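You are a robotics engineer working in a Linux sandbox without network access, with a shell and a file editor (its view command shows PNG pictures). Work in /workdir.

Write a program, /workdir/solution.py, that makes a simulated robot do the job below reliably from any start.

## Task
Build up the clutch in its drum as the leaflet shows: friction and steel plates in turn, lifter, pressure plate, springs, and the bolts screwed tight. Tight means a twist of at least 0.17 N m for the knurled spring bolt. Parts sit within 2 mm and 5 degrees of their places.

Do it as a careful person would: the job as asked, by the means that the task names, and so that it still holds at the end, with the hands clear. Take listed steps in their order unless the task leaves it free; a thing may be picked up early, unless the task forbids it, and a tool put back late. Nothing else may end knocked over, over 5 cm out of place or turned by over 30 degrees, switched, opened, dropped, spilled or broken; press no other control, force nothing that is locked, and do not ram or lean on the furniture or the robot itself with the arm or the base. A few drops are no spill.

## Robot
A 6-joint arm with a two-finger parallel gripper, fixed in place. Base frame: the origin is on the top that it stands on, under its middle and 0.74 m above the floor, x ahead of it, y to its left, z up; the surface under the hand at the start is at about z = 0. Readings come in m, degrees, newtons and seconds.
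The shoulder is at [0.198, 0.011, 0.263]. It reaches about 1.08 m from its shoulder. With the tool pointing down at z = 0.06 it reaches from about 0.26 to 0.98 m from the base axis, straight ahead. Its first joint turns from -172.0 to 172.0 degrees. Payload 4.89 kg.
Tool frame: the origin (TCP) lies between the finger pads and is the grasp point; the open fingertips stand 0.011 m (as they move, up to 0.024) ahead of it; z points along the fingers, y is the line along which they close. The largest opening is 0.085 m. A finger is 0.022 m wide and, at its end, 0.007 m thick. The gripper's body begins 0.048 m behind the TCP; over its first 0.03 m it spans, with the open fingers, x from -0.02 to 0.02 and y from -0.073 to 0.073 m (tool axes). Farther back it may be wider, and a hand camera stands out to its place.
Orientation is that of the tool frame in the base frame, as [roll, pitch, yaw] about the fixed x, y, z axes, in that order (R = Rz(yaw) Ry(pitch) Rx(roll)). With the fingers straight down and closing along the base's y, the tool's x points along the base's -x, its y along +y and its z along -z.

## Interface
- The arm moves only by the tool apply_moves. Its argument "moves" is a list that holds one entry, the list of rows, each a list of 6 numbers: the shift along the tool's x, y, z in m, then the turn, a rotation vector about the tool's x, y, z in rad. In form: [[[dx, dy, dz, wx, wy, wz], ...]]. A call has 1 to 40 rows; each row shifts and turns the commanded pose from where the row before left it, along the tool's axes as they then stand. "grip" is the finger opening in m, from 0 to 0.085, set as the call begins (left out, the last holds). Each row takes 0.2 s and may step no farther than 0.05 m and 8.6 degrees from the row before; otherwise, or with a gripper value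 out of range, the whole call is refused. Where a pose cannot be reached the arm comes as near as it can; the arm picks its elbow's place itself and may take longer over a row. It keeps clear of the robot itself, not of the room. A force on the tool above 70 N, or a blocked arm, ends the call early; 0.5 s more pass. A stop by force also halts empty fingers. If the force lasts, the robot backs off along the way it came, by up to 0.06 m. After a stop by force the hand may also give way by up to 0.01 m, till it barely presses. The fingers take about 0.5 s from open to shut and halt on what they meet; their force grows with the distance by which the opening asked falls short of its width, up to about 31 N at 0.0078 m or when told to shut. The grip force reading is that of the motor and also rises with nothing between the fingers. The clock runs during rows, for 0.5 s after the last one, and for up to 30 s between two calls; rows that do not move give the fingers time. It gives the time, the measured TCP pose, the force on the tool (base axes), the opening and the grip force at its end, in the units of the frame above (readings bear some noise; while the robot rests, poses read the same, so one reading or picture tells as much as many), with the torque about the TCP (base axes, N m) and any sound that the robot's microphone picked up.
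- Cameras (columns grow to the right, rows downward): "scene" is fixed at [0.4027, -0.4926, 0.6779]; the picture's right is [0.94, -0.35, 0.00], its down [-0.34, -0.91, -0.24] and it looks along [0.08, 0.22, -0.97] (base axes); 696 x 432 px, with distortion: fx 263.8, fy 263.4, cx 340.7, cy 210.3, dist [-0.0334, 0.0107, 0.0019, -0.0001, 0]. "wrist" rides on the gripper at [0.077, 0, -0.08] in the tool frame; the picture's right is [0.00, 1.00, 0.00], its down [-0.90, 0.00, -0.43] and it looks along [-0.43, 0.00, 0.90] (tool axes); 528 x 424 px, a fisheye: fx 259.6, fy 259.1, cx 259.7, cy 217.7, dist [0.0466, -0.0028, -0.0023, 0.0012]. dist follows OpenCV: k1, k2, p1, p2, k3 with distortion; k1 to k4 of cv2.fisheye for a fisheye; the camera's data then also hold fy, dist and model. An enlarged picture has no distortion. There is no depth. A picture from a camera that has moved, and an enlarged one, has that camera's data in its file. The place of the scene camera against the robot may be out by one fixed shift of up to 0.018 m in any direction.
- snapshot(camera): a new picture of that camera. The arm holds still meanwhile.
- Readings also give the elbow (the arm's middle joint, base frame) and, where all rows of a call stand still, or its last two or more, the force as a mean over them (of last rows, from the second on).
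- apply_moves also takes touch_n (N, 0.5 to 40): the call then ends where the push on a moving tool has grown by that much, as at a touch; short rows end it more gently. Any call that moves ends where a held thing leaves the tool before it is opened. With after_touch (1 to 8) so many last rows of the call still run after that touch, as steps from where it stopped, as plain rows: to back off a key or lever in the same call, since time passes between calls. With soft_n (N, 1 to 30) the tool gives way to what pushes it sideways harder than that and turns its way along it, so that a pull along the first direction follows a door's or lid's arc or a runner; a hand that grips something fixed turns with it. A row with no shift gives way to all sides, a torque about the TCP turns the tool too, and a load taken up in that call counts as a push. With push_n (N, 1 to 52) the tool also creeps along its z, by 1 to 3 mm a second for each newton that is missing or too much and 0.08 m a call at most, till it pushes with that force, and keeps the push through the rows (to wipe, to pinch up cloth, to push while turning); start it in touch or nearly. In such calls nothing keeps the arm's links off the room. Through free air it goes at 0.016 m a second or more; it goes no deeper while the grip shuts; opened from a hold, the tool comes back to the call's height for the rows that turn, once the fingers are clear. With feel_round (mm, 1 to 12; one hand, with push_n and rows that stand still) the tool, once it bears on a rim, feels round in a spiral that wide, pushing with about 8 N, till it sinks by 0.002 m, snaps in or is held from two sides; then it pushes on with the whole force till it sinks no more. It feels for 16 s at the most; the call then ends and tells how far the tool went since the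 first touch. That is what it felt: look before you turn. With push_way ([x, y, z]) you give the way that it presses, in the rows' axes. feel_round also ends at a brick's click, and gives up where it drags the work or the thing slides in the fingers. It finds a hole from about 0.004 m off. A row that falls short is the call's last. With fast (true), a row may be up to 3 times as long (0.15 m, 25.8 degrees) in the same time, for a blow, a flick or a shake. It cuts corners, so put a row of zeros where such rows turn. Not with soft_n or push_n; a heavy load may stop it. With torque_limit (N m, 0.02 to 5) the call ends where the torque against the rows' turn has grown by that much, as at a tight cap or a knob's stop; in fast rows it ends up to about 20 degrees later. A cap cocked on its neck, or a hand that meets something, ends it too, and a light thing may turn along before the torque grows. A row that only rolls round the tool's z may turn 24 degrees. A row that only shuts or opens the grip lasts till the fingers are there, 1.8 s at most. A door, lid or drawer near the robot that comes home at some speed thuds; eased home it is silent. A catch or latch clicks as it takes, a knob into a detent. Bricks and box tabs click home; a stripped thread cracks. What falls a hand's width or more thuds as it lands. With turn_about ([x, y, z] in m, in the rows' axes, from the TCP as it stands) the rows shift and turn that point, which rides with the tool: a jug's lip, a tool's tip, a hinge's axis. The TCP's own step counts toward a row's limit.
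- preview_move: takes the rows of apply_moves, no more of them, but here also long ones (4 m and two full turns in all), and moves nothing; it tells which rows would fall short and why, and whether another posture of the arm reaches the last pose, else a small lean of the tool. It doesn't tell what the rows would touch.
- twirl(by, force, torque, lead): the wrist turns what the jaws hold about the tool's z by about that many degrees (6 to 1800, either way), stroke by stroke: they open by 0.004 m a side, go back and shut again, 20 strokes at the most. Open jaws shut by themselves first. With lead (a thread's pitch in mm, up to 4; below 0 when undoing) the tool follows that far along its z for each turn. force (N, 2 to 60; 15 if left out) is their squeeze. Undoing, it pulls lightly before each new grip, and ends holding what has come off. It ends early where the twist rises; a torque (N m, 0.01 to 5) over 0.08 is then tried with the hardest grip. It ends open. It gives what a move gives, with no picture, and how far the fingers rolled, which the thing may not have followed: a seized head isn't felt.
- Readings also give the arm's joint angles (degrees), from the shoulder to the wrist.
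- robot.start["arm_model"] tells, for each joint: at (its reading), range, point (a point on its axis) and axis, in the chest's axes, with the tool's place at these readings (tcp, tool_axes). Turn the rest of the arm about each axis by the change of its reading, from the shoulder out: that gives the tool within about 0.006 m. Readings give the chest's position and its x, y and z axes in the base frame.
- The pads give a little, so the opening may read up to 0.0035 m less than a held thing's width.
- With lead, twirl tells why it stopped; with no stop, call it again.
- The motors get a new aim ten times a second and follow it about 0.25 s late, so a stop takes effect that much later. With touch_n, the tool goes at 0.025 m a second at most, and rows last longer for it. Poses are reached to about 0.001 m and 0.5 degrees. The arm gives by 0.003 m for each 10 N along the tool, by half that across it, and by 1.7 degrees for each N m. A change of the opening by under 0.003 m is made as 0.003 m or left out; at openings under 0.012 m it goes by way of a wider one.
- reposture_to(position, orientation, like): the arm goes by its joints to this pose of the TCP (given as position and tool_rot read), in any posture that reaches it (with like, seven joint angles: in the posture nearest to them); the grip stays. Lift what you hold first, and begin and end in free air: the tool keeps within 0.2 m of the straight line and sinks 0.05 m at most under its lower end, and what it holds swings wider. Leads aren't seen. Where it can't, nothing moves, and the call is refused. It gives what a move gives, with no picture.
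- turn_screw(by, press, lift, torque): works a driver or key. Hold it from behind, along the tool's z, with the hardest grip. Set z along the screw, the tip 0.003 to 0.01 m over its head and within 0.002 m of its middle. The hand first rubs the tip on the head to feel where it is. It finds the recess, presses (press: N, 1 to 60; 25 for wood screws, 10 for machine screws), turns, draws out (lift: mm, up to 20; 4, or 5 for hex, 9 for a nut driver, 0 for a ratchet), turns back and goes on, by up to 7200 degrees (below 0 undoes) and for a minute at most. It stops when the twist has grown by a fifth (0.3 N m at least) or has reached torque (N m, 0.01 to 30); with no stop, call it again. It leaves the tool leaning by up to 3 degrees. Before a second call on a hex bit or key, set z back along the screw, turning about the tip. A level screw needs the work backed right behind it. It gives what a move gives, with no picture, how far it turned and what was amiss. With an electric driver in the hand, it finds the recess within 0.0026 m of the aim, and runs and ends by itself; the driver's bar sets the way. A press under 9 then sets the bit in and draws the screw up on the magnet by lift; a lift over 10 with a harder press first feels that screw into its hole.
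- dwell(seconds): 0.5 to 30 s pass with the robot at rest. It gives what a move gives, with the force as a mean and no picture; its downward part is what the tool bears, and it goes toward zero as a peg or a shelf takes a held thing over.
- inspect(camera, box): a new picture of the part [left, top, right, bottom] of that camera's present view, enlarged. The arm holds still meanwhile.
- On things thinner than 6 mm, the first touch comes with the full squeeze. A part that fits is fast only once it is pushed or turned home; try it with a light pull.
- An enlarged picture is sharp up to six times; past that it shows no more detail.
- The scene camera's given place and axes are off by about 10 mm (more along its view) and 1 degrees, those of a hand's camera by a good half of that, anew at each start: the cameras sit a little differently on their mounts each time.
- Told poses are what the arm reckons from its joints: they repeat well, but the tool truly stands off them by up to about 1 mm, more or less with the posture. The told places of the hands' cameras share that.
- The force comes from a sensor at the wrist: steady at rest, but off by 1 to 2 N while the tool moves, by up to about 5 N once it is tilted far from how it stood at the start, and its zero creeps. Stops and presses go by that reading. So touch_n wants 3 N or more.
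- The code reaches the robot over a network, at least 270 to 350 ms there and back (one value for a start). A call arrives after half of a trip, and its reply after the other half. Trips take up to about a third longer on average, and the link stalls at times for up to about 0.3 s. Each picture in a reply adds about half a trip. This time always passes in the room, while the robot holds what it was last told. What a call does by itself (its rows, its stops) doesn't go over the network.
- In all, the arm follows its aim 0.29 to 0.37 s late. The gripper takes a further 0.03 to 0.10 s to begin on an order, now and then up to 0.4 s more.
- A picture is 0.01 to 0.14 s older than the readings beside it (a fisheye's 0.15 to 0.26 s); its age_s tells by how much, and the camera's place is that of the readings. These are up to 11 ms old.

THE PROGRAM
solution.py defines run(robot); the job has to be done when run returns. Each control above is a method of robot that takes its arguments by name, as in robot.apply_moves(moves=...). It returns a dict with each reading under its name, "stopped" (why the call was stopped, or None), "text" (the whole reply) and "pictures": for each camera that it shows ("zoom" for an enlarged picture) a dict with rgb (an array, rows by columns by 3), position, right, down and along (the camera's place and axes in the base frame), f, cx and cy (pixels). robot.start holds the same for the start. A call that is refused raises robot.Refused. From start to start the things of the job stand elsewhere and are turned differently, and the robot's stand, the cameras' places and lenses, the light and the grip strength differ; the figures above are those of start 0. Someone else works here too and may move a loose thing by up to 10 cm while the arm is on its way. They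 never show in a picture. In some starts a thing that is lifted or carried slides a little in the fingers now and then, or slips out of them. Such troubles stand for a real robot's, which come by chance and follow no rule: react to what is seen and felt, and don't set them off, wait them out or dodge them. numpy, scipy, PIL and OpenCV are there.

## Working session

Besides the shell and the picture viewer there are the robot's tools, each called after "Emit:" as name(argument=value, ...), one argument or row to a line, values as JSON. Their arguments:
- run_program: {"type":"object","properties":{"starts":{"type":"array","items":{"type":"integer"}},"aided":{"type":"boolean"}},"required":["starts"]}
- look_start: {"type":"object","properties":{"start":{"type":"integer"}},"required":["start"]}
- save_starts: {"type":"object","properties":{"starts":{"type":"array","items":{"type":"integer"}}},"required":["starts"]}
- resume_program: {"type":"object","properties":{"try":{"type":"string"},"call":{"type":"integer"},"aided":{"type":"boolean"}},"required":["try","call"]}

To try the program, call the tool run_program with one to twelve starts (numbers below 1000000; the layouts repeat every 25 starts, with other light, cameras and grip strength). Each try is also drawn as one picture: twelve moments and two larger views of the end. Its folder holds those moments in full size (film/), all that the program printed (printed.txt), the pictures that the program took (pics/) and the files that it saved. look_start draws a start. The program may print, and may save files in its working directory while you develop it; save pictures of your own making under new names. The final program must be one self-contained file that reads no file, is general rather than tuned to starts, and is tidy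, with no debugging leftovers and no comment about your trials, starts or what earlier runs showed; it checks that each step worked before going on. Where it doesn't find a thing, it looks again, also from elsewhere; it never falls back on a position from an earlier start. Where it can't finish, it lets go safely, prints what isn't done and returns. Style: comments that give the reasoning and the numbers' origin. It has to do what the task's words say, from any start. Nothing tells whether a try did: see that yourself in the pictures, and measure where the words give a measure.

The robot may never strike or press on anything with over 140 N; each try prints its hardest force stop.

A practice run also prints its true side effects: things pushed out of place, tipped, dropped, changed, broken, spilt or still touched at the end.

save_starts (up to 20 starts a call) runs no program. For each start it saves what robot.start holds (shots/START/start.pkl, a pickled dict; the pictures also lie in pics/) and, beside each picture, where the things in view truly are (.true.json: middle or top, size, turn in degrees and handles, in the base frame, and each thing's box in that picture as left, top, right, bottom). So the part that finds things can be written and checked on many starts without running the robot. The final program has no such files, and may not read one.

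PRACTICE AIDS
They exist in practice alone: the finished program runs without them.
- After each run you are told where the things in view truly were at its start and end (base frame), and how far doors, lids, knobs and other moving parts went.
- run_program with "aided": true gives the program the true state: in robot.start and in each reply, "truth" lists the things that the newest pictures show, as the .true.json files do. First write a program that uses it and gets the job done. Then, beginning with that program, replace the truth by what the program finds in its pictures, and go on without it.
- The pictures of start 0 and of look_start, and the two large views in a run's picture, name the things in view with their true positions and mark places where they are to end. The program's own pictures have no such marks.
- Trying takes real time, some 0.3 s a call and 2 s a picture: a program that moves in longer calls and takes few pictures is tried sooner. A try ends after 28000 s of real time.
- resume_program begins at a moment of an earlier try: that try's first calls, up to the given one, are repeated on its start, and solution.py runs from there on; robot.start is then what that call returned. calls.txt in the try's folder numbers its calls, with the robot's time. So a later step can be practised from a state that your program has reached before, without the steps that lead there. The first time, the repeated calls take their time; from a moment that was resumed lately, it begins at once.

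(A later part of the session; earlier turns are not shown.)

```bash
cd /workdir; cat src/80_job.py
```

```text
# ------------------------------------------------------------------------------------- the job

# A bolt's head stands this high once the thread is run down; the thread is M6, of 1 mm pitch.
BOLT_HOME = 82.1 * MM
# 0.17 N m is asked for. Where the grip is strong enough, the bolts get half as much again.
TIGHT, SURELY_TIGHT = 0.175, 0.26
# Spread fingers come forward by up to this much as they close.
SPREAD_RISE = 3.5 * MM
# The fingertips reach 3 mm below the middle of a bolt's head, which keeps them above the boss.
HEAD_GRIP = pinch(FINGERS_DOWN, 24, 3, 0)
# Open fingertips 3 mm over two teeth of a steel plate.
PRESS_GRIP = pinch(FINGERS_DOWN, 85, -4, 0, play=0)
# Where a part that has missed its way in is tried next: mm along the pads, where it may have slid,
# mm across them, and degrees.
PECKS = [(0, 0, 0), (1.5, 0, 4), (-1.5, 0, -4), (0, 1.4, 0), (0, -1.4, 0), (3, 0, -4), (-3, 0, 4),
         (1.8, 1.6, 0), (-1.8, -1.6, 0), (1.8, -1.6, 0), (-1.8, 1.6, 0), (4.5, 0, 0), (-4.5, 0, 0)]


class Seat:
    """Where a part belongs. At the height mouth it meets the rim of what it goes into, if it misses;
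    from the height drop down it is guided well enough to be let go. Heights are in mm over the bench."""

    def __init__(self, kind, foot, height, mouth, drop):
        self.kind, self.pose = kind, foot @ shift(z=height * MM)
        self.mouth, self.drop = foot[2, 3] + mouth * MM, foot[2, 3] + drop * MM
        self.part, self.tight = None, False
        self.tries = self.twists = 0


def leaflet_steps(drum):
    """The seats in the leaflet's order."""
    return ([Seat(FRICTION, drum, 42, 73.5, 66.5), Seat(STEEL, drum, 45, 73, 65), Seat(FRICTION, drum, 47.2, 73.5, 66.5),
             Seat(STEEL, drum, 50, 73, 65), Seat(FRICTION, drum, 52.5, 73.5, 66.5),
             Seat(LIFTER, drum, 53.8, 64.2, 59), Seat(PRESSURE, drum, 61, 80.4, 63)]
            + [Seat(SPRING, drum @ post, 61.5, 78.4, 71) for post in POSTS]
            + [Seat(BOLT, drum @ post, 88.5, 103.5, 88.5) for post in POSTS])


def at_height(pose, height):
    return shift(z=height - pose[2, 3]) @ pose


class Job:
    """held is the part in the fingers, grip the grip on it as last seen, and way_out the pose in
    free air to go back to while the fingers are down among things."""

    def __init__(self, robot):
        self.robot = robot
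        self.arm = Arm(robot)
        self.camera = Camera(self.arm)
        self.bench = Bench(self.arm, self.camera)
        self.held = self.grip = self.way_out = None
        self.seats, self.strays = [], []
        self.reviewed = True

    def empty_seats(self):
        return [seat for seat in self.seats if seat.part not in self.bench.fitted]

    def work(self):
        """Always does the first thing that is not done yet, clearing up after each mishap."""
        self.bench.survey()
        self.seats = leaflet_steps(self.bench.drum)
        for _ in range(25):
            try:
                while self.step():
                    pass
                return
            except (Trouble, self.robot.Refused) as trouble:
                print(f"Setback: {trouble}.")
                if isinstance(trouble, Slipped) and self.held:
                    self.lose(self.held)

    def step(self):
        """Does one more thing; tells whether there was one left that is worth a try."""
        self.recover()
        for seat in self.empty_seats()[:1]:
            seat.tries += 1
            if seat.tries <= 10:
                self.fill(seat)
            return seat.tries <= 10
        # All three bolts are started before any is tightened.
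        for seat in self.seats:
            if seat.kind is BOLT and not seat.tight and seat.twists < 3:
                seat.twists += 1
                self.tighten(seat)
                return True
        return False

    def lose(self, part):
        """Notes that a part has to be looked for again, beginning where it last was."""
        if part is self.held:
            part.pose, self.held = self.in_hand(), None
        for parts in (self.bench.loose, self.bench.fitted):
            parts[:] = [other for other in parts if other is not part]
        self.strays.append(part)

    def recover(self):
        """Gets back to an empty hand in free air, with every part accounted for."""
        self.back_out()
        if self.held:
            self.set_down()
        while self.strays or not self.reviewed:
            if self.strays:
                part = self.strays.pop()
                height = min(part.centre[2], 0.075 if self.bench.in_drum(part) else 0.016)
                self.bench.find_again(part.kind, np.r_[part.centre[:2], height])
            else:
                amiss = self.bench.review()
                self.reviewed = not amiss
                for part in amiss:
                    print(f"Setback: a {part.kind.name} is not in its place.")
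                    self.lose(part)

    # ---- choosing what to do

    def site(self, part, pose, grips, **role):
        return Site(self.arm, part.kind, pose, grips, self.bench.solids(part), **role)

    def seat_site(self, part):
        seat = next(seat for seat in self.empty_seats() if seat.kind is part.kind)
        return self.site(part, at_height(seat.pose, seat.drop), part.kind.grips, seat=True)

    def plan(self, part):
        return plan_move(self.site(part, part.pose, part.kind.grips, taking=True), self.seat_site(part))

    def fill(self, seat):
        """Fits the handiest part for this seat, or does what makes that possible."""
        bench, kind = self.bench, seat.kind
        parts = [part for part in bench.loose if part.kind is kind]
        for part in parts:
            if kind.agrees(part.pose, seat.pose):
                return self.note_fitted(part, seat)
            if kind is STEEL and beside(part.pose, seat.pose) < 4 * MM and part.centre[2] < seat.drop:
                self.coax(part, seat)
                return self.note_fitted(part, seat)
        # Whatever else has fallen into the drum comes out first; so does a bolt, which may hide its spring.
        if any(self.lay_aside(part) for part in bench.loose if bench.in_drum(part) and (part not in parts or kind is BOLT)):
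            return None
        if not parts:
            return bench.search(kind)
        free = [part for part in parts if not bench.blocker(part)]
        plans = [(move, part) for part in free for move in [self.plan(part)] if move]
        move, part = min(plans, key=lambda plan: plan[0].cost, default=(None, None))
        if move is None:
            # A part that lies badly is laid somewhere better; else whatever is in its way is.
            neighbours = [other for other in bench.loose for part in parts if other is bench.blocker(part)
                          or other.kind.small and 0 < beside(other.pose, part.pose) < kind.size + 0.04]
            if not any(self.lay_aside(part) for part in free + neighbours):
                for part in parts:
                    self.lose(part)
                raise Trouble(f"no way to take hold of a {kind.name}")
        elif not self.lay_aside(part, move.cost - 0.7):
            self.take(part, move)
            self.put(at_height(seat.pose, seat.drop), seat)

    def note_fitted(self, part, seat):
        """Counts the part as fitted, until the look that is now due says otherwise."""
        if part in self.bench.loose:
            self.bench.loose.remove(part)
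        self.bench.fitted.append(part)
        part.pose, seat.part, seat.tight, self.reviewed = seat.pose, part, False, False

    def lay_aside(self, part, limit=np.inf):
        """Lays the part where it can be taken well, if both moves together cost less than the limit."""
        kind = part.kind
        if limit < 2:
            return False
        here, seat = self.site(part, part.pose, kind.all_grips, taking=True), self.seat_site(part)
        for poses in itertools.islice(self.bench.parking(part), 4):
            options = []
            for pose in poses:
                onward = plan_move(self.site(part, pose, kind.grips, taking=True), seat)
                move = onward and plan_move(here, self.site(part, pose, kind.all_grips))
                if move:
                    options.append((move.cost + onward.cost, move, pose))
            cost, move, pose = min(options, key=lambda option: option[0], default=(np.inf, None, None))
            if cost < limit:
                self.take(part, move)
                self.put(pose)
                return True
        return False

    # ---- taking and putting

    def in_hand(self):
        return self.arm.pose @ inverse(self.grip.pose)

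    def go_to(self, reach, gap=None):
        """Travels to the start of the straight way in."""
        load = None if self.held is None else place_spheres(inverse(self.grip.pose)[None], self.held.kind.spheres)[0]
        if not self.arm.travel(shift(*reach.way * RUN_IN) @ reach.tool, reach.side, self.bench.solids(), gap, load):
            raise Trouble("no free way for the arm")

    def go_in(self, reach, grip):
        """Feels its way in, and returns how far short it ended."""
        arm, near, end = self.arm, 9 * MM, SPREAD_RISE if grip.squeeze else 0
        self.way_out = arm.aim
        arm.settle(shift(*reach.way * RUN_IN) @ reach.tool, 0.7 * MM)
        if not arm.feel(reach.way * (near - RUN_IN), step=2.5 * MM):
            arm.settle(shift(*reach.way * near) @ reach.tool)
            arm.feel(reach.way * (end - near))
        return (arm.pose - reach.tool)[:3, 3] @ reach.way - end

    def back_out(self):
        if self.way_out is not None:
            # 15 N is far more than any part weighs, so that much means a snag.
            if self.arm.feel((self.way_out - self.arm.aim)[:3, 3], 15, 4 * MM):
                if self.held:
                    self.let_go()
                raise Trouble("the hand snagged on its way out")
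            self.way_out = None

    def let_go(self):
        self.lose(self.held)
        self.arm.rest(4, self.grip.release)

    def take(self, part, move):
        arm, grip, name = self.arm, move.grip, part.kind.name
        self.go_to(move.pick, grip.entry)
        if not self.bench.confirm(part):
            self.lose(part)
            raise Trouble(f"a {name} is not where it was seen")
        self.reviewed &= not self.bench.in_drum(part)
        if self.go_in(move.pick, grip) > 2.5 * MM:
            self.lose(part)
            raise Trouble(f"the fingers met something on the way to a {name}")
        rise = 0
        if grip.squeeze:
            arm.rest(4, grip.width - 1.5 * MM)
            arm.feel((move.pick.tool - arm.pose)[2, 3] * UP, step=0.7 * MM)
            rise = fingertip(grip.width) - fingertip(OPEN)
        # The fingers centre the part between them; along them it stays where it lay.
        miss = carry(inverse(move.pick.tool), arm.pose[:3, 3])
        self.held, self.grip = part, grip._replace(pose=grip.pose @ shift(miss[0], 0, miss[2] + rise))
        self.bench.loose.remove(part)
        arm.rest(4, grip.squeeze)
        # Spread fingers give at their joints, so their gap tells nothing.
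        if not grip.squeeze and not -4 * MM < arm.gap - grip.width < 2.5 * MM:
            self.let_go()
            raise Trouble(f"the fingers did not get hold of a {name}")
        self.back_out()
        self.check_hold()

    def check_hold(self):
        """Looks at the part in the fingers. It is taken to sit as it was gripped, unless it fits the
        picture clearly better slid or turned. One picture hardly tells how far off a small thing is,
        so that is left as it was."""
        kind = self.held.kind
        view = self.camera.shoot(self.in_hand()[:3, 3], kind.size + 0.015)
        hold = inverse(self.grip.pose)
        view.pose, view.hand, view.target = self.camera.mount, hand_blocks(np.eye(4), self.arm.gap), hold[:3, 3]
        sight = turn(y=np.arctan2(*(hold[:3, 3] - view.eye)[::2]))
        firm = fit(kind.shape, hold, [view], 1.5 * MM, (0.3, 0.1, 0.1, 0.5, 0.5, 0.5), frame=sight)
        starts = ([shift(*sight[:3, 0] * out * MM) @ hold for out in (0, 4, -4)]
                  + [hold @ turn(z=spin * DEG) for spin in (-14, -7, 7, 14) if kind is PRESSURE])
        give = (4, 0.1, 0.15, 0.5, 4, 0.5) if kind.small else (4, 0.2, 2, 5, 5, 5)
        poses = [firm] + [fit(kind.shape, start, [view], 3 * MM, give, frame=sight) for start in starts]
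        shares = [support(kind.shape, pose, [view], slack=0.6 * MM) - 0.15 * (pose is not firm) for pose in poses]
        say('    hold', np.round(shares, 2), ((poses[np.argmax(shares)] - hold)[:3, 3] / MM).round(1), (rotvec(poses[np.argmax(shares)] @ inverse(hold)) / DEG).round(), truth_err(kind, self.arm.pose @ hold), truth_err(kind, self.arm.pose @ poses[np.argmax(shares)]), P(self.arm.pose @ poses[np.argmax(shares)])); LOG[-1].update(hold=hold, kind=kind.name)
        if max(shares) < 0.3:
            self.back_down()
            raise Trouble(f"the {kind.name} is not seen in the fingers")
        self.grip = self.grip._replace(pose=inverse(poses[np.argmax(shares)]))

    def back_down(self):
        """Lowers whatever may be in the fingers till it touches or nearly does, and lets go."""
        arm = self.arm
        self.way_out = arm.aim
        drops = np.arange(0, 0.4, 2 * MM)
        poses = np.array([shift(z=-drop) @ arm.pose for drop in drops])
        room = arm.room(poses, arm.kin.joints(poses, arm.side), self.grip.release, self.bench.solids())
        arm.feel(-UP * drops[max((room < 3 * MM).argmax() - 1, 0)], step=3 * MM)
        self.let_go()

    def reach_for(self, pose, seat=False):
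        """How to bring the part to the pose, as it now sits in the fingers; None if that is not possible."""
        for more in np.arange(4) * MM:
            grip = self.grip._replace(berth=min(self.grip.berth, 0))
            reach = self.site(self.held, shift(z=more) @ pose, [grip], seat=seat).reach(0)
            if reach:
                return reach
        return None

    def put(self, pose, seat=None):
        """Brings the held part to the pose and lets go."""
        for arrived in (False, True):
            if arrived:
                self.check_hold()
            reach = self.reach_for(pose, bool(seat))
            if reach is None:
                raise Trouble(f"the {self.held.kind.name} has shifted too far in the fingers")
            self.go_to(reach)
        if seat:
            self.insert(reach, seat)
            self.note_fitted(self.held, seat)
            self.held = None
            self.arm.rest(4, self.grip.release)
        else:
            self.go_in(reach, self.grip)
            self.let_go()
        self.back_out()

    def set_down(self):
        self.held.pose = self.in_hand()
        for poses in itertools.islice(self.bench.parking(self.held), 3):
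            options = [(reach.cost, pose) for pose in poses for reach in [self.reach_for(pose)] if reach]
            if options:
                return self.put(min(options, key=lambda option: option[0])[1])
        return self.back_down()

    def insert(self, reach, seat):
        """Lowers the part into its seat, as deep as the fingers have room. Where it lands on a rim
        instead, it is lifted a little and tried again close by."""
        arm = self.arm
        self.way_out, self.reviewed = arm.aim, False
        upright = reach.tool @ inverse(self.grip.pose)
        across = unit(reach.tool[:3, 1] * [1, 1, 0])
        heights = np.arange(upright[2, 3], seat.pose[2, 3] - 2.5 * MM, -0.5 * MM)
        tools = np.array([at_height(upright, height) @ self.grip.pose for height in heights])
        room = arm.room(tools, arm.kin.joints(tools, arm.side), self.grip.release, self.bench.solids())
        lowest = heights[np.cumprod(room[1:] > 1.5 * MM).sum()]
        above = seat.mouth + 5 * MM
        arm.line(at_height(upright, above) @ self.grip.pose, 5 * MM)
        for x, y, spin in PECKS:
            aside = shift(*(x * np.cross(across, UP) + y * across) * MM)
            arm.settle(aside @ at_height(upright, above) @ turn(z=0 if seat.kind.small else spin * DEG) @ self.grip.pose)
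            # A part that rubs on its way in stops the move too; it goes on under a firmer push.
            for force in (4, 7, 7, 7):
                before = self.in_hand()[2, 3]
                met = arm.feel((lowest - before) * UP, force)
                if not met or self.in_hand()[2, 3] < seat.drop + 1.5 * MM:
                    return
                if self.in_hand()[2, 3] > before - 0.7 * MM:
                    break
            above = self.in_hand()[2, 3] + 4 * MM
            if arm.feel(4 * MM * UP, 5) and seat.kind is BOLT:
                return  # It resists a pull, so its thread has caught.
        raise Trouble(f"the {seat.kind.name} does not go in")

    def approach(self, part, grip):
        """Brings the empty fingers straight down to a part in the drum."""
        reach = self.site(part, level(part.pose), [grip], seat=True).reach(0)
        if reach is None:
            raise Trouble(f"the hand does not get at the {part.kind.name}")
        self.go_to(reach, grip.entry)
        self.reviewed = False
        return reach, self.go_in(reach, grip)

    def coax(self, plate, seat):
        """A steel plate that lies on top of the hub's splines leaves no room for a grip. Two
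        fingertips press on it and steer it round till it drops."""
        arm = self.arm
        self.approach(plate, PRESS_GRIP)
        arm.feel(-6 * MM * UP)
        home = (shift(*(seat.pose - plate.pose)[:2, 3]) @ arm.aim
                @ turn(z=wrap(yaw_of(plate.pose) - yaw_of(seat.pose), 45 * DEG)))
        stops = [arm.aim] + [home @ turn(z=spin * DEG) for spin in (0, 4, -4, 0)]
        arm.follow([arm.aim] * 5 + [pose for a, b in zip(stops, stops[1:]) for pose in straight(a, b, MM, 1.5 * DEG)],
                   push_n=8)

    # ---- the bolts

    def tighten(self, seat):
        """Runs a bolt down by its knurled head, from straight above, and tightens it."""
        arm, bolt = self.arm, seat.part
        reach, short = self.approach(bolt, HEAD_GRIP)
        if short > 3 * MM:
            raise Trouble("the fingers met something on the way to a bolt's head")
        roll = arm.q[5]
        # It takes six turns; the rest is for a thread that is slow to catch.
        for turns in (5, 2, 2, 1):
            arm.note(self.robot.twirl(by=360 * turns, force=15, torque=0.17, lead=1))
            say('      twirl', arm.reply["fingers rolled"], arm.reply["strokes"], round((arm.q[5] - roll) / DEG), arm.reply["stopped"])
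            stiff = arm.reply["stopped"]
            bolt.pose = at_height(bolt.pose, max(bolt.centre[2] - arm.reply["fingers rolled"] / 360 * MM,
                                                 self.bench.drum[2, 3] + BOLT_HOME))
            arm.roll_to(roll, HEAD_GRIP.entry)
            arm.settle(at_height(reach.tool, (bolt.pose @ HEAD_GRIP.pose)[2, 3]), 0.6 * MM)
            if stiff and self.twist() > TIGHT:
                bolt.pose, seat.tight = at_height(bolt.pose, self.bench.drum[2, 3] + BOLT_HOME), True
                return
        raise Trouble("a bolt does not get tight")

    def twist(self):
        """Turns the bolt on with the hardest grip, as twirl stops at the first peak of the torque.
        Returns the twist that the bolt bore: a mean, for the pads stick and slip on the knurling."""
        arm, borne = self.arm, [0.0] * 4
        for _ in range(2):
            arm.roll_to(min(arm.q[5], arm.kin.limits[5, 1] - 200 * DEG))
            idle = arm.reply["ft_torque"][2]
            arm.rest(4, 0)
            for _ in range(10):
                arm.follow([arm.aim @ turn(z=20 * DEG)] * 2)
                borne.append(arm.reply["ft_torque"][2] - idle)
                if np.mean(borne[-5:]) > SURELY_TIGHT:
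                    break
            say('      tw', np.round(borne[4:], 2), arm.force, arm.reply['finger_force'])
            arm.rest(4, HEAD_GRIP.entry)
            if np.mean(borne[-5:]) > SURELY_TIGHT:
                return np.mean(borne[-5:])
        return np.mean(borne[-9:])

    # ---- the end

    def stand_clear(self):
        """Ends with an empty hand, well above the bench."""
        for step in (self.back_out, self.back_out, lambda: self.held and self.set_down(),
                     lambda: self.held and self.back_down(), self.back_out):
            with suppress(Trouble, self.robot.Refused):
                step()
        with suppress(Trouble, self.robot.Refused):
            if self.seats:
                self.camera.go_see(self.bench.drum[:3, 3], 0.34, self.bench.solids())

    def undone(self):
        todo = ([f"fitting a {seat.kind.name}" for seat in self.empty_seats()]
                + ["tightening a bolt" for seat in self.seats if seat.kind is BOLT and not seat.tight])
        return todo if self.seats else ["all of the clutch"]


def run(robot):
    job = Job(robot)
    try:
        job.work()
    except (Trouble, robot.Refused) as trouble:
        print(f"Stopped: {trouble}.")
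    job.stand_clear()
    print(f"Not done: {', '.join(job.undone())}." if job.undone() else "The clutch is built up and its bolts are tight.")
```

```bash
cd /workdir; cat src/70_bench.py
```

```text
# ----------------------------------------------------------------------------------- the bench

class Part:
    def __init__(self, kind, pose):
        self.kind, self.pose = kind, pose

    @property
    def centre(self):
        return self.pose[:3, 3]

    @property
    def solids(self):
        return self.kind.shape.at(self.pose)


def clearance(points, solids, enough=0.03):
    """How far each point is from the nearest solid, capped at enough."""
    return room_round(np.pad(np.reshape(points, (-1, 1, 3)), ((0, 0), (0, 0), (0, 1))), solids, enough)


def slanted(heading, slope):
    return (turn(z=heading) @ turn(y=slope))[:3, 2]


class Bench:
    """What is known of the bench: the drum, the fixtures and the parts, loose or fitted."""

    # A thing counts as found when the pictures show this share of its edges; other things that
    # happen to look like it reach about 0.4.
    FOUND = 0.55

    def __init__(self, arm, camera):
        self.arm, self.camera = arm, camera
        self.drum = self.leaflet = None
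        self.fixtures = {}
        self.loose, self.fitted = [], []

    def fixed(self):
        solids = ROBOT_STAND + [BENCH_TOP]
        if self.leaflet is None:
            # Till the leaflet is found, anything round the robot may be as high as it is.
            return solids + [tube(np.eye(4), 3000, 0, 270, bore=300)]
        solids += DRUM.at(self.drum) + [solid.moved(self.leaflet) for solid in LEAFLET.solids + BACKGROUND]
        return solids + [solid for fixture, pose in self.fixtures.items() for solid in fixture.at(pose)]

    def solids(self, but=None):
        return self.fixed() + [solid for part in self.loose + self.fitted if part is not but for solid in part.solids]

    def missing(self, kind):
        return kind.count - sum(part.kind is kind for part in self.loose + self.fitted)

    def survey(self):
        self.find_drum()
        views = list(self.sweep(self.cells()))
        for fixture in LOW_FIXTURES:
            share, pose = fixture.find(views, self.drum[:3, 3], self.fixed())
            if share > 0.35:
                self.fixtures[fixture] = pose
        self.gather(views)

    def hover(self, point, roll):
        """Holds the hand upright over the point, above everything, with its last joint at this angle."""
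        arm, pose = self.arm, shift(*point[:2], 0.34) @ FINGERS_DOWN
        for q in arm.kin.joints([pose @ side for side in spokes(2)], 1):
            if arm.travel(arm.kin.poses(np.r_[q[:5], roll])[0], 1, self.fixed(), OPEN):
                return True
        return False

    def drum_leads(self):
        """Places to look for the drum: from the scene camera, then from the hand's, held all round."""
        robot = self.arm.robot
        rows, columns = np.shape(robot.start["pictures"]["scene"]["rgb"])[:2]
        view = View(robot.inspect(camera="scene", box=[0, 0, columns - 1, rows - 1])["pictures"]["zoom"])
        yield from itertools.islice(drum_guesses(view), 1)
        for heading in (0, 45, 90, -45, -90):
            point = slanted(heading * DEG, 90 * DEG) * 0.55
            if self.hover(point, 0):
                guesses = drum_guesses(self.camera.shoot(point, 0.5))
                yield from (guess for guess in itertools.islice(guesses, 1) if guess[0] > 0.1)

    def find_drum(self):
        """Finds the drum and the leaflet. Seeing the drum with the hand turned four ways, and then
        from close by, also tells where the camera truly sits on its mount."""
        arm, camera = self.arm, self.camera
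        arm.line(shift(z=max(0.34 - arm.pose[2, 3], 0)) @ arm.pose, 0.02)
        for _, guess in self.drum_leads():
            wide, sightings = [], []
            for roll in np.sign(arm.q[5] or 1) * np.array([135, 45, -45, -135]) * DEG:
                if self.hover(guess[:3, 3], roll):
                    wide.append(camera.shoot(guess[:3, 3], 0.5))
                    view = camera.shoot(guess[:3, 3] + 0.03 * UP, 0.14)
                    share, pose = sight_drum(view, guess)
                    sightings += [(view, pose)] * int(share > self.FOUND)
            if len(sightings) > 1:
                break
        else:
            raise Trouble("the drum was not found")
        self.drum, camera.fix = calibrate(sightings)
        for view in wide:
            view.pose = view.told @ camera.fix
        share, pose = LEAFLET.find(wide, self.drum[:3, 3], ROBOT_STAND + DRUM.at(self.drum))
        if share < self.FOUND:
            raise Trouble("the leaflet was not found, so the arm cannot keep clear of it")
        self.leaflet = pose
        for heading, slope in zip(compass(4), (0, 24, 24, 24)):
            camera.go_see(self.drum[:3, 3] + 0.075 * UP, 0.2, self.fixed(), slanted(heading, slope * DEG))
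            view = camera.shoot(self.drum[:3, 3] + 0.03 * UP, 0.12)
            pose = fit(DRUM, self.drum, [view], 4 * MM, (5, 5, 5, 1, 1, 1))
            sightings += [(view, pose)] * int(support(DRUM, pose, [view]) > self.FOUND)
        self.drum, camera.fix = calibrate(sightings)

    def cells(self):
        """Points 20 mm apart over the work area: the 0.6 m before the leaflet, as far as the arm reaches."""
        local = level_grid(15 * MM * UP, 0.68, 0.02).reshape(-1, 3)
        cells = carry(self.leaflet, local[(local[:, 1] > -0.59) & (local[:, 1] < 0.07)])
        return cells[(np.linalg.norm((cells - self.arm.kin.foot)[:, :2], axis=1) < 1.1) & (clearance(cells, self.fixed()) > 0)]

    def sweep(self, cells, wish=UP, distance=0.34):
        """Yields pictures that between them show these points, each aimed where most is unseen."""
        unseen, targets = cells, cells[::7]
        while len(targets):
            gain = (np.linalg.norm(targets[:, None] - unseen, axis=-1) < distance / 2).sum(1)
            if gain.max() < 8:
                return
            target = targets[gain.argmax()]
            targets = targets[np.linalg.norm(targets - target, axis=1) > distance / 3]
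            if self.camera.go_see(target, distance, self.solids(), wish):
                view = self.camera.shoot(target, 0.55 * distance)
                unseen = unseen[~view.shows(unseen, self.fixed()) | (np.linalg.norm(unseen - target, axis=1) > distance)]
                yield view

    def hints(self, kind, views):
        """Points where a part of this kind may lie, likeliest first."""
        sockets = STAND.at(self.fixtures[STAND])[1:5] if STAND in self.fixtures else []
        known = self.loose + self.fitted
        screens = self.fixed() + [ROBOT_COLUMN] + [solid for part in known if part.kind is PRESSURE for solid in part.solids]
        found = [hint for view in views for hint in spots(kind.shape, view, screens)]
        if kind is LIFTER:
            postures = [np.eye(4)] + [spoke @ turn(y=tilt_of(kind.rests[1])) for spoke in spokes(16)]
            found += [(2.4 * score, point) for view in views for score, point in outlines(kind.shape, postures, view, screens)]
            found = [hint for hint in found if clearance(hint[1], sockets) > 5 * MM]
        cells = self.cells()
        return [point for _, point in sorted(found, key=lambda hint: -hint[0])
                if np.linalg.norm((cells - point)[:, :2], axis=1).min() < 0.08]

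    def gather(self, views):
        """Looks closely at the likely places in these pictures till no part is missing."""
        for kinds in ([FRICTION], [STEEL], [PRESSURE], [SPRING, BOLT], [LIFTER]):
            tried, misses = [], 0
            for point in self.hints(kinds[0], views) if sum(map(self.missing, kinds)) else ():
                if not sum(map(self.missing, kinds)) or misses > 5:
                    break
                known = [part.centre for part in self.loose if part.kind.small == kinds[0].small]
                if all(np.linalg.norm((point - other)[:2]) > kinds[0].size for other in tried + known):
                    tried.append(point)
                    misses += self.examine([kind for kind in kinds if self.missing(kind)], point) is None

    def examine(self, kinds, point):
        """Looks at a point from two sides. A new part of one of these kinds there is noted and returned."""
        small = kinds[0].small
        for _ in range(2):
            views = []
            for _ in range(2):
                if not self.camera.go_see(point, 0.18 if small else 0.22, self.solids(), UP, [view.eye - point for view in views]):
                    return None
                views.append(self.camera.shoot(point, 0.045 if small else 0.095))
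            places, pitch = [], (0.8 if small else 1.1) * MM
            screens = DRUM.at(self.drum)[1:] + [solid for part in self.fitted for solid in part.solids]
            for kind in kinds:
                first = locate(kind.shape, kind.postures, views, point, 0.02, pitch, screens)
                again = locate(kind.shape, kind.postures, views, first[1][:3, 3], 0.012, pitch, screens)
                places += [(*first, kind), (*again, kind)]
            share, pose, kind = max(places, key=lambda place: place[0])
            off = np.linalg.norm(pose[:3, 3] - point)
            if not (0.015 < off < 0.06 and share > 0.3):
                break
            point = pose[:3, 3]
        known = (any(part.kind.small == small and apart(part.pose, pose)[0] < 9 * MM for part in self.loose)
                 or any(part.kind is kind and apart(part.pose, pose)[0] < 4 * MM for part in self.fitted))
        if share < self.FOUND or known or (small and clearance(pose[:3, 3], self.fixed()) < MM):
            return None
        self.loose.append(Part(kind, self.at_rest(kind, pose)))
        return self.loose[-1]

    def at_rest(self, kind, pose):
        """A fitted pose is up to 4 degrees off; it is made exact where the part plainly lies on a
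        flat top: a mat's ribs, the stand or the drum's base, a mat, or the bench."""
        pose = along(pose[:3, 3], pose[:3, 2]) if kind.small else pose
        feet = pose[None, :3, 3] if kind.small or kind is PRESSURE else carry(pose, circle(55, 0)[:, :3])
        for top, rest in itertools.product(np.array([14, 8, 6, 0]) * MM, kind.rests):
            flat = shift(*pose[:2, 3], top) @ turn(z=yaw_of(pose)) @ rest
            far, turned = apart(flat, pose)
            if far < 2 * MM and turned < (5 if kind.small else 3.5) * DEG:
                if clearance(feet * [1, 1, 0] + (top - MM) * UP, self.fixed()).min() < 0:
                    return shift(z=(pose[2, 3] - flat[2, 3]) / 3) @ flat
        return pose

    def confirm(self, part):
        """Whether the part still lies where it was seen."""
        shape, others = part.kind.shape, self.solids(part)
        view = self.camera.shoot(part.centre, part.kind.size + 0.02)
        sight = along(view.eye, unit(part.centre - view.eye))
        pose = fit(shape, part.pose, [view], 4 * MM, (4, 4, 0.25, 2, 2, 6), others, sight)
        far, turned = apart(pose, part.pose)
        say('    confirm', round(support(shape, pose, [view], others), 2), round(far / MM, 1), round(turned / DEG, 1))
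        return support(shape, pose, [view], others) > 0.42 and far < 2.2 * MM and turned < 7 * DEG

    def in_drum(self, part):
        return beside(part.pose, self.drum) < 0.065 and part.centre[2] > 0.037

    def review(self):
        """Looks from two sides at the top part on the drum's axis and on each post, and returns those
        that are not in their places."""
        parts = [part for index, part in enumerate(self.fitted)
                 if all(beside(part.pose, other.pose) > 0.015 for other in self.fitted[index + 1:] + self.loose)]
        middle, views, amiss = self.drum[:3, 3] + 0.065 * UP, [], []
        for _ in range(2):
            if not self.camera.go_see(middle + 0.02 * UP, 0.17, self.solids(), UP, [view.eye - middle for view in views]):
                raise Trouble("the camera does not get a look into the drum")
            views.append(self.camera.shoot(middle, 0.078))
        for part in parts:
            shape, others = part.kind.shape, self.solids(part)
            pose = fit(shape, part.pose, views, 3 * MM, (3, 3, 3, 4, 4, 4), others)
            share = support(shape, pose, views, others)
            say('    sits', part.kind.name, round(share, 2), P(inverse(part.pose) @ pose), truth_err(part.kind, part.pose))
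            # Half of a spring is hidden in its cup, and its coils fray its outline.
            if share < (0.3 if part.kind is SPRING else 0.5) or not part.kind.agrees(pose, part.pose):
                amiss.append(part)
        return amiss

    def blocker(self, part):
        """A loose part that lies on this one, or leans or stands so close that lifting would upset it."""
        for other in self.loose:
            if other.kind.small > part.kind.small or other.centre[2] > part.centre[2] + (0.008 if part.kind.small else MM):
                points = carry(other.pose, other.kind.spheres[:, :3])[:, None] - np.arange(0, 0.03, 0.002)[:, None] * UP
                if clearance(points, part.solids).min() < 2 * MM:
                    return other
        return None

    def parking(self, part):
        """Yields, for free places well within reach, the poses in which the part could be laid there."""
        kind = part.kind
        others = [solid for solid in self.solids(part) if solid is not BENCH_TOP]
        if kind in (FRICTION, STEEL):
            places = [pose @ shift(x, y * MM, 14 * MM) for mat, pose in self.fixtures.items()
                      for y in np.reshape(mat.ribs, (-1, 2)).mean(1)
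                      for x in np.linspace(-1, 1, 11) * (mat.edges[:, 0].max() - 0.07)]
            places = [place for place in places
                      if all(beside(place, other.pose) > other.kind.size + 0.08 for other in self.loose if other is not part)]
            cramped, headings = np.zeros(len(places)), spokes(48)[:6]
        else:
            # Near the drum the bench top is sure to go on.
            places = [shift(*cell[:2]) for cell in self.cells()
                      if np.linalg.norm(carry(inverse(self.drum), cell) / [0.24, 0.4, 1]) < 1]
            room = clearance([place[:3, 3] + 5 * MM * UP for place in places], others, kind.size + 0.09)
            cramped = np.where(room > kind.size + 0.02, -6 * room, np.inf)
            headings = spokes(8 if kind.small else 1)
        cost = cramped + [abs(beside(place, shift(*self.arm.kin.foot)) - 0.55) + 0.2 * beside(place, part.pose) for place in places]
        while np.isfinite(cost).any():
            best = places[cost.argmin()]
            yield [best @ heading @ rest for rest in kind.rests for heading in headings]
            cost[[beside(place, best) < 0.08 for place in places]] = np.inf

    def find_again(self, kind, point):
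        """Looks for a part that is no longer where it was: there first, then round about."""
        if self.examine([kind], point) is None:
            cells = self.cells()
            self.gather(list(self.sweep(cells[np.linalg.norm(cells - point, axis=1) < 0.17])))

    def search(self, kind):
        """Looks for a missing part everywhere: from above, in the drum, and from three sides."""
        for wish in [UP] + [slanted(heading, 30 * DEG) for heading in compass(3)]:
            views = list(self.sweep(self.cells(), wish, 0.3))
            mouth = self.drum[:3, 3] + (BASKET_TOP + 6) * MM * UP
            if self.camera.go_see(mouth, 0.22, self.solids(), wish):
                views.append(self.camera.shoot(mouth, 0.09))
            self.gather(views)
            if not self.missing(kind):
                return
```

```bash
cd /workdir; for s in 0 5 22 14 18; do echo == $s; ls -la runs/030_start$s | head -20; tail -8 runs/030_start$s/log.txt | cut -c1-260; tail -5 runs/030_start$s/printed.txt; done
```

```text
== 0
total 188
drwxr-xr-x  4 agent agent   4096 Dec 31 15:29 .
drwxr-xr-x 54 agent agent   4096 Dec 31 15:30 ..
drwxr-xr-x  2 agent agent  20480 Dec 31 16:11 .link
-rw-r--r--  1 agent agent  24148 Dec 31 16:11 log.txt
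drwxr-xr-x  2 agent agent  12288 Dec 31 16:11 pics
-rw-r--r--  1 agent agent    106 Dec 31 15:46 printed.txt
-rw-r--r--  1 agent agent 114685 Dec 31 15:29 solution.py
1099 c418 p110     hold [0.82 0.66 0.67 0.66] [-0.1  0.1 -0. ] [-0.  0.  0.] {err [ 0.5 -0.4  0.2] y161 t1} {err [ 0.5 -0.5  0.3] y161 t1} (525.5 -242.5 116.3 y-180 t0)
1116 c426 p110    . apply_moves  [ 543.9 -244.7   87.5] F [0.9, 0.6, 2.0] Tz 0.02 gap 16.8  
1118 c427 p110    . apply_moves {'grip': 0.0265} [ 543.9 -244.7   87.5] F [1.4, 0.9, 1.1] Tz 0.04 gap 26.9  
1122 c428 p110    . apply_moves  [ 544.  -243.5  134.1] F [1.3, 0.9, 0.2] Tz 0.0 gap 26.9  
1130 c432 p112     sits pressure plate 0.82 (0.4 -0.3 0.7 y0 t0) {err [-0.3  0.7  0.2] y-180 t0}
1130 c432 p112     sits spring 0.54 (0.3 -0.6 2.0 y0 t1) {err [ 0.6  0.7 -1.3] y-32 t180}
1130 c432 p112     sits spring 0.5 (-2.9 -0.5 -0.4 y-0 t1) {err [ 0.7  0.7 -1.3] y161 t0}
1130 c432 p112   plan spring(55.3 -247.9 8.1 y-11 t90){err [0.3 1.1 0.1] y79 t90} -> None
Setback: the steel plate is not seen in the fingers.
Setback: the steel plate is not seen in the fingers.
== 5
total 196
drwxr-xr-x  4 agent agent   4096 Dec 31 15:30 .
drwxr-xr-x 54 agent agent   4096 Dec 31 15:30 ..
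drwxr-xr-x  2 agent agent  32768 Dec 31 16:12 .link
-rw-r--r--  1 agent agent  23633 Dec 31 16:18 log.txt
drwxr-xr-x  2 agent agent  12288 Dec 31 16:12 pics
-rw-r--r--  1 agent agent      0 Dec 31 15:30 printed.txt
-rw-r--r--  1 agent agent 114685 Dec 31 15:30 solution.py
1161 c466 p114    . apply_moves  [303.9 499.7  95.7] F [-0.2, 1.1, 0.8] Tz 0.18 gap 23.1 stopped in row 16: the force on the tool changed b 
1163 c467 p114    . apply_moves {'grip': 0.034} [303.9 499.7  95.7] F [-0.3, 1.1, 0.6] Tz 0.19 gap 33.7  
1167 c468 p114    . apply_moves  [304.3 500.3 140.5] F [-0.3, 1.3, -0.2] Tz 0.18 gap 33.7  
1175 c472 p116     sits pressure plate 0.77 (-0.1 -0.4 -0.1 y0 t0) {err [0.1 0.1 0.4] y150 t0}
1175 c472 p116     sits spring 0.48 (-0.4 0.9 1.7 y-0 t2) {err [ 0.1  1.1 -1.1] y-149 t0}
1175 c472 p116     sits spring 0.48 (-0.5 -0.2 1.8 y0 t2) {err [-1.   0.1 -1.1] y106 t0}
1175 c472 p116     sits bolt 0.69 (0.8 0.1 -1.5 y0 t2) {err [ 0.1  0.1 -0.6] y-8 t0}
1175 c472 p116   plan bolt(105.2 135.6 11.8 y-48 t90){err [ 0.2  0.4 -0.2] y132 t90} -> None
== 22
total 196
drwxr-xr-x  4 agent agent   4096 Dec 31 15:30 .
drwxr-xr-x 54 agent agent   4096 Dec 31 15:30 ..
drwxr-xr-x  2 agent agent  28672 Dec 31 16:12 .link
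-rw-r--r--  1 agent agent  21624 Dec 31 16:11 log.txt
drwxr-xr-x  2 agent agent  12288 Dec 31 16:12 pics
-rw-r--r--  1 agent agent     44 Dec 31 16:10 printed.txt
-rw-r--r--  1 agent agent 114685 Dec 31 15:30 solution.py
1058 c441 p89 > set_down
1058 c441 p89 > put (71.1 -470.2 17.0 y0 t0)
1070 c444 p90     hold [0.73 0.66 0.3  0.64 0.66 0.66 0.59 0.52] [-0.1  0.  -0.2] [ 1. -1.  0.] {err [-0.3  0.1 -0. ] y24 t0} {err [-0.4  0.1  0.2] y24 t0} (71.6 -471.9 62.2 y120 t1)
1082 c449 p90    . apply_moves  [  72.3 -469.6   55. ] F [-0.4, 0.9, 1.6] Tz 0.05 gap 23.2  
1092 c455 p90    . apply_moves  [  72.5 -469.8   45.7] F [-0.3, 0.5, 1.5] Tz 0.02 gap 23.2  
1094 c456 p90    . apply_moves {'grip': 0.0362} [  72.5 -469.8   45.7] F [-0.1, 0.4, 2.6] Tz 0.02 gap 36.8  
1098 c457 p90    . apply_moves  [  72.  -470.5   91.2] F [-0.2, 0.7, 2.2] Tz 0.03 gap 36.8  
1098 c457 p90 > find_again pressure plate [  70.7 -470.2   16. ]
Setback: the pressure plate does not go in.
== 14
total 1952
drwxr-xr-x  4 agent agent    4096 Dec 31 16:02 .
drwxr-xr-x 54 agent agent    4096 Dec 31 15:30 ..
-rw-r--r--  1 agent agent    8007 Jan  1  1970 calls.txt
drwxr-xr-x  2 agent agent    4096 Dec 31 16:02 film
-rw-r--r--  1 agent agent 1824139 Jan  1  1970 film.png
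-rw-r--r--  1 agent agent   17444 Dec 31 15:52 log.txt
drwxr-xr-x  2 agent agent   12288 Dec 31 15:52 pics
-rw-r--r--  1 agent agent       0 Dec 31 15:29 printed.txt
-rw-r--r--  1 agent agent  114685 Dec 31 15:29 solution.py
839 c348 p88    . apply_moves  [ 581.4 -127.    93.8] F [-0.2, -0.3, 0.3] Tz -0.02 gap 16.7 stopped in row 7: the force on the tool changed by 
841 c349 p88    . apply_moves  [ 581.2 -126.9   88.2] F [0.3, -0.1, 1.1] Tz 0.0 gap 16.7 stopped in row 7: the force on the tool changed by 
843 c350 p88    . apply_moves {'grip': 0.0265} [ 581.2 -126.9   88.2] F [0.0, 0.0, 0.2] Tz -0.01 gap 27.2  
847 c351 p88    . apply_moves  [ 580.8 -127.3  133.5] F [0.4, -0.1, 0.3] Tz 0.01 gap 27.2  
854 c355 p90     sits pressure plate 0.77 (0.3 0.8 0.2 y-1 t0) {err [ 1.7 -0.5 -0.2] y-46 t0}
854 c355 p90     sits spring 0.63 (0.3 1.3 1.1 y0 t1) {err [ 0.8 -0.1 -1.7] y-51 t180}
854 c355 p90   plan spring(563.6 -231.8 14.9 y-176 t90){err [ 0.6  0.2 -3.1] y93 t90} -> Move(3.0 w16 g1.4 <1.5 lean52 cam-0.7 s1 way1.0> <0.1 lean40 cam+0.6 s1 way1.0>)
854 c355 p90   plan spring(656.2 -157.7 16.5 y55 t92){err [ 1.2  0.3 -1.5] y145 t90} -> None
== 18
total 1948
drwxr-xr-x  4 agent agent    4096 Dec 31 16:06 .
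drwxr-xr-x 54 agent agent    4096 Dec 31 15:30 ..
-rw-r--r--  1 agent agent    8389 Jan  1  1970 calls.txt
drwxr-xr-x  2 agent agent    4096 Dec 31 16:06 film
-rw-r--r--  1 agent agent 1817367 Jan  1  1970 film.png
-rw-r--r--  1 agent agent   19743 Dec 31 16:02 log.txt
drwxr-xr-x  2 agent agent   12288 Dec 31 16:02 pics
-rw-r--r--  1 agent agent       0 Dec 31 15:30 printed.txt
-rw-r--r--  1 agent agent  114685 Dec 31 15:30 solution.py
859 c365 p94    . apply_moves  [304.8 461.3  97. ] F [0.2, -0.4, -0.3] Tz -0.04 gap 16.8 stopped in row 5: the force on the tool changed by 
861 c366 p94    . apply_moves  [304.1 461.4  87.9] F [-1.0, -0.5, 0.9] Tz -0.11 gap 16.8  
863 c367 p94    . apply_moves {'grip': 0.0265} [304.1 461.2  87.5] F [-1.3, -0.9, 2.5] Tz -0.1 gap 26.8  
867 c368 p94    . apply_moves  [304.4 461.7 133.8] F [0.1, 0.0, -0.5] Tz -0.06 gap 26.8  
875 c372 p96     sits pressure plate 0.71 (0.3 0.3 0.2 y0 t0) {err [ 0.6 -0.3  0.7] y150 t0}
875 c372 p96     sits spring 0.61 (1.4 -0.6 1.1 y0 t4) {err [-0.4  0.6 -0.8] y-91 t180}
875 c372 p96     sits spring 0.48 (0.7 -0.8 -3.1 y0 t2) {err [ 0.6 -0.3 -0.8] y21 t180}
875 c372 p96   plan spring(218.0 483.8 14.6 y19 t58){err [-0.   0.8 -0.4] y-76 t122} -> Move(2.9 w16 g1.8 <0.4 lean13 cam+0.0 s1 way1.0> <0.7 lean60 cam+0.9 s1 way1.0>)
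```

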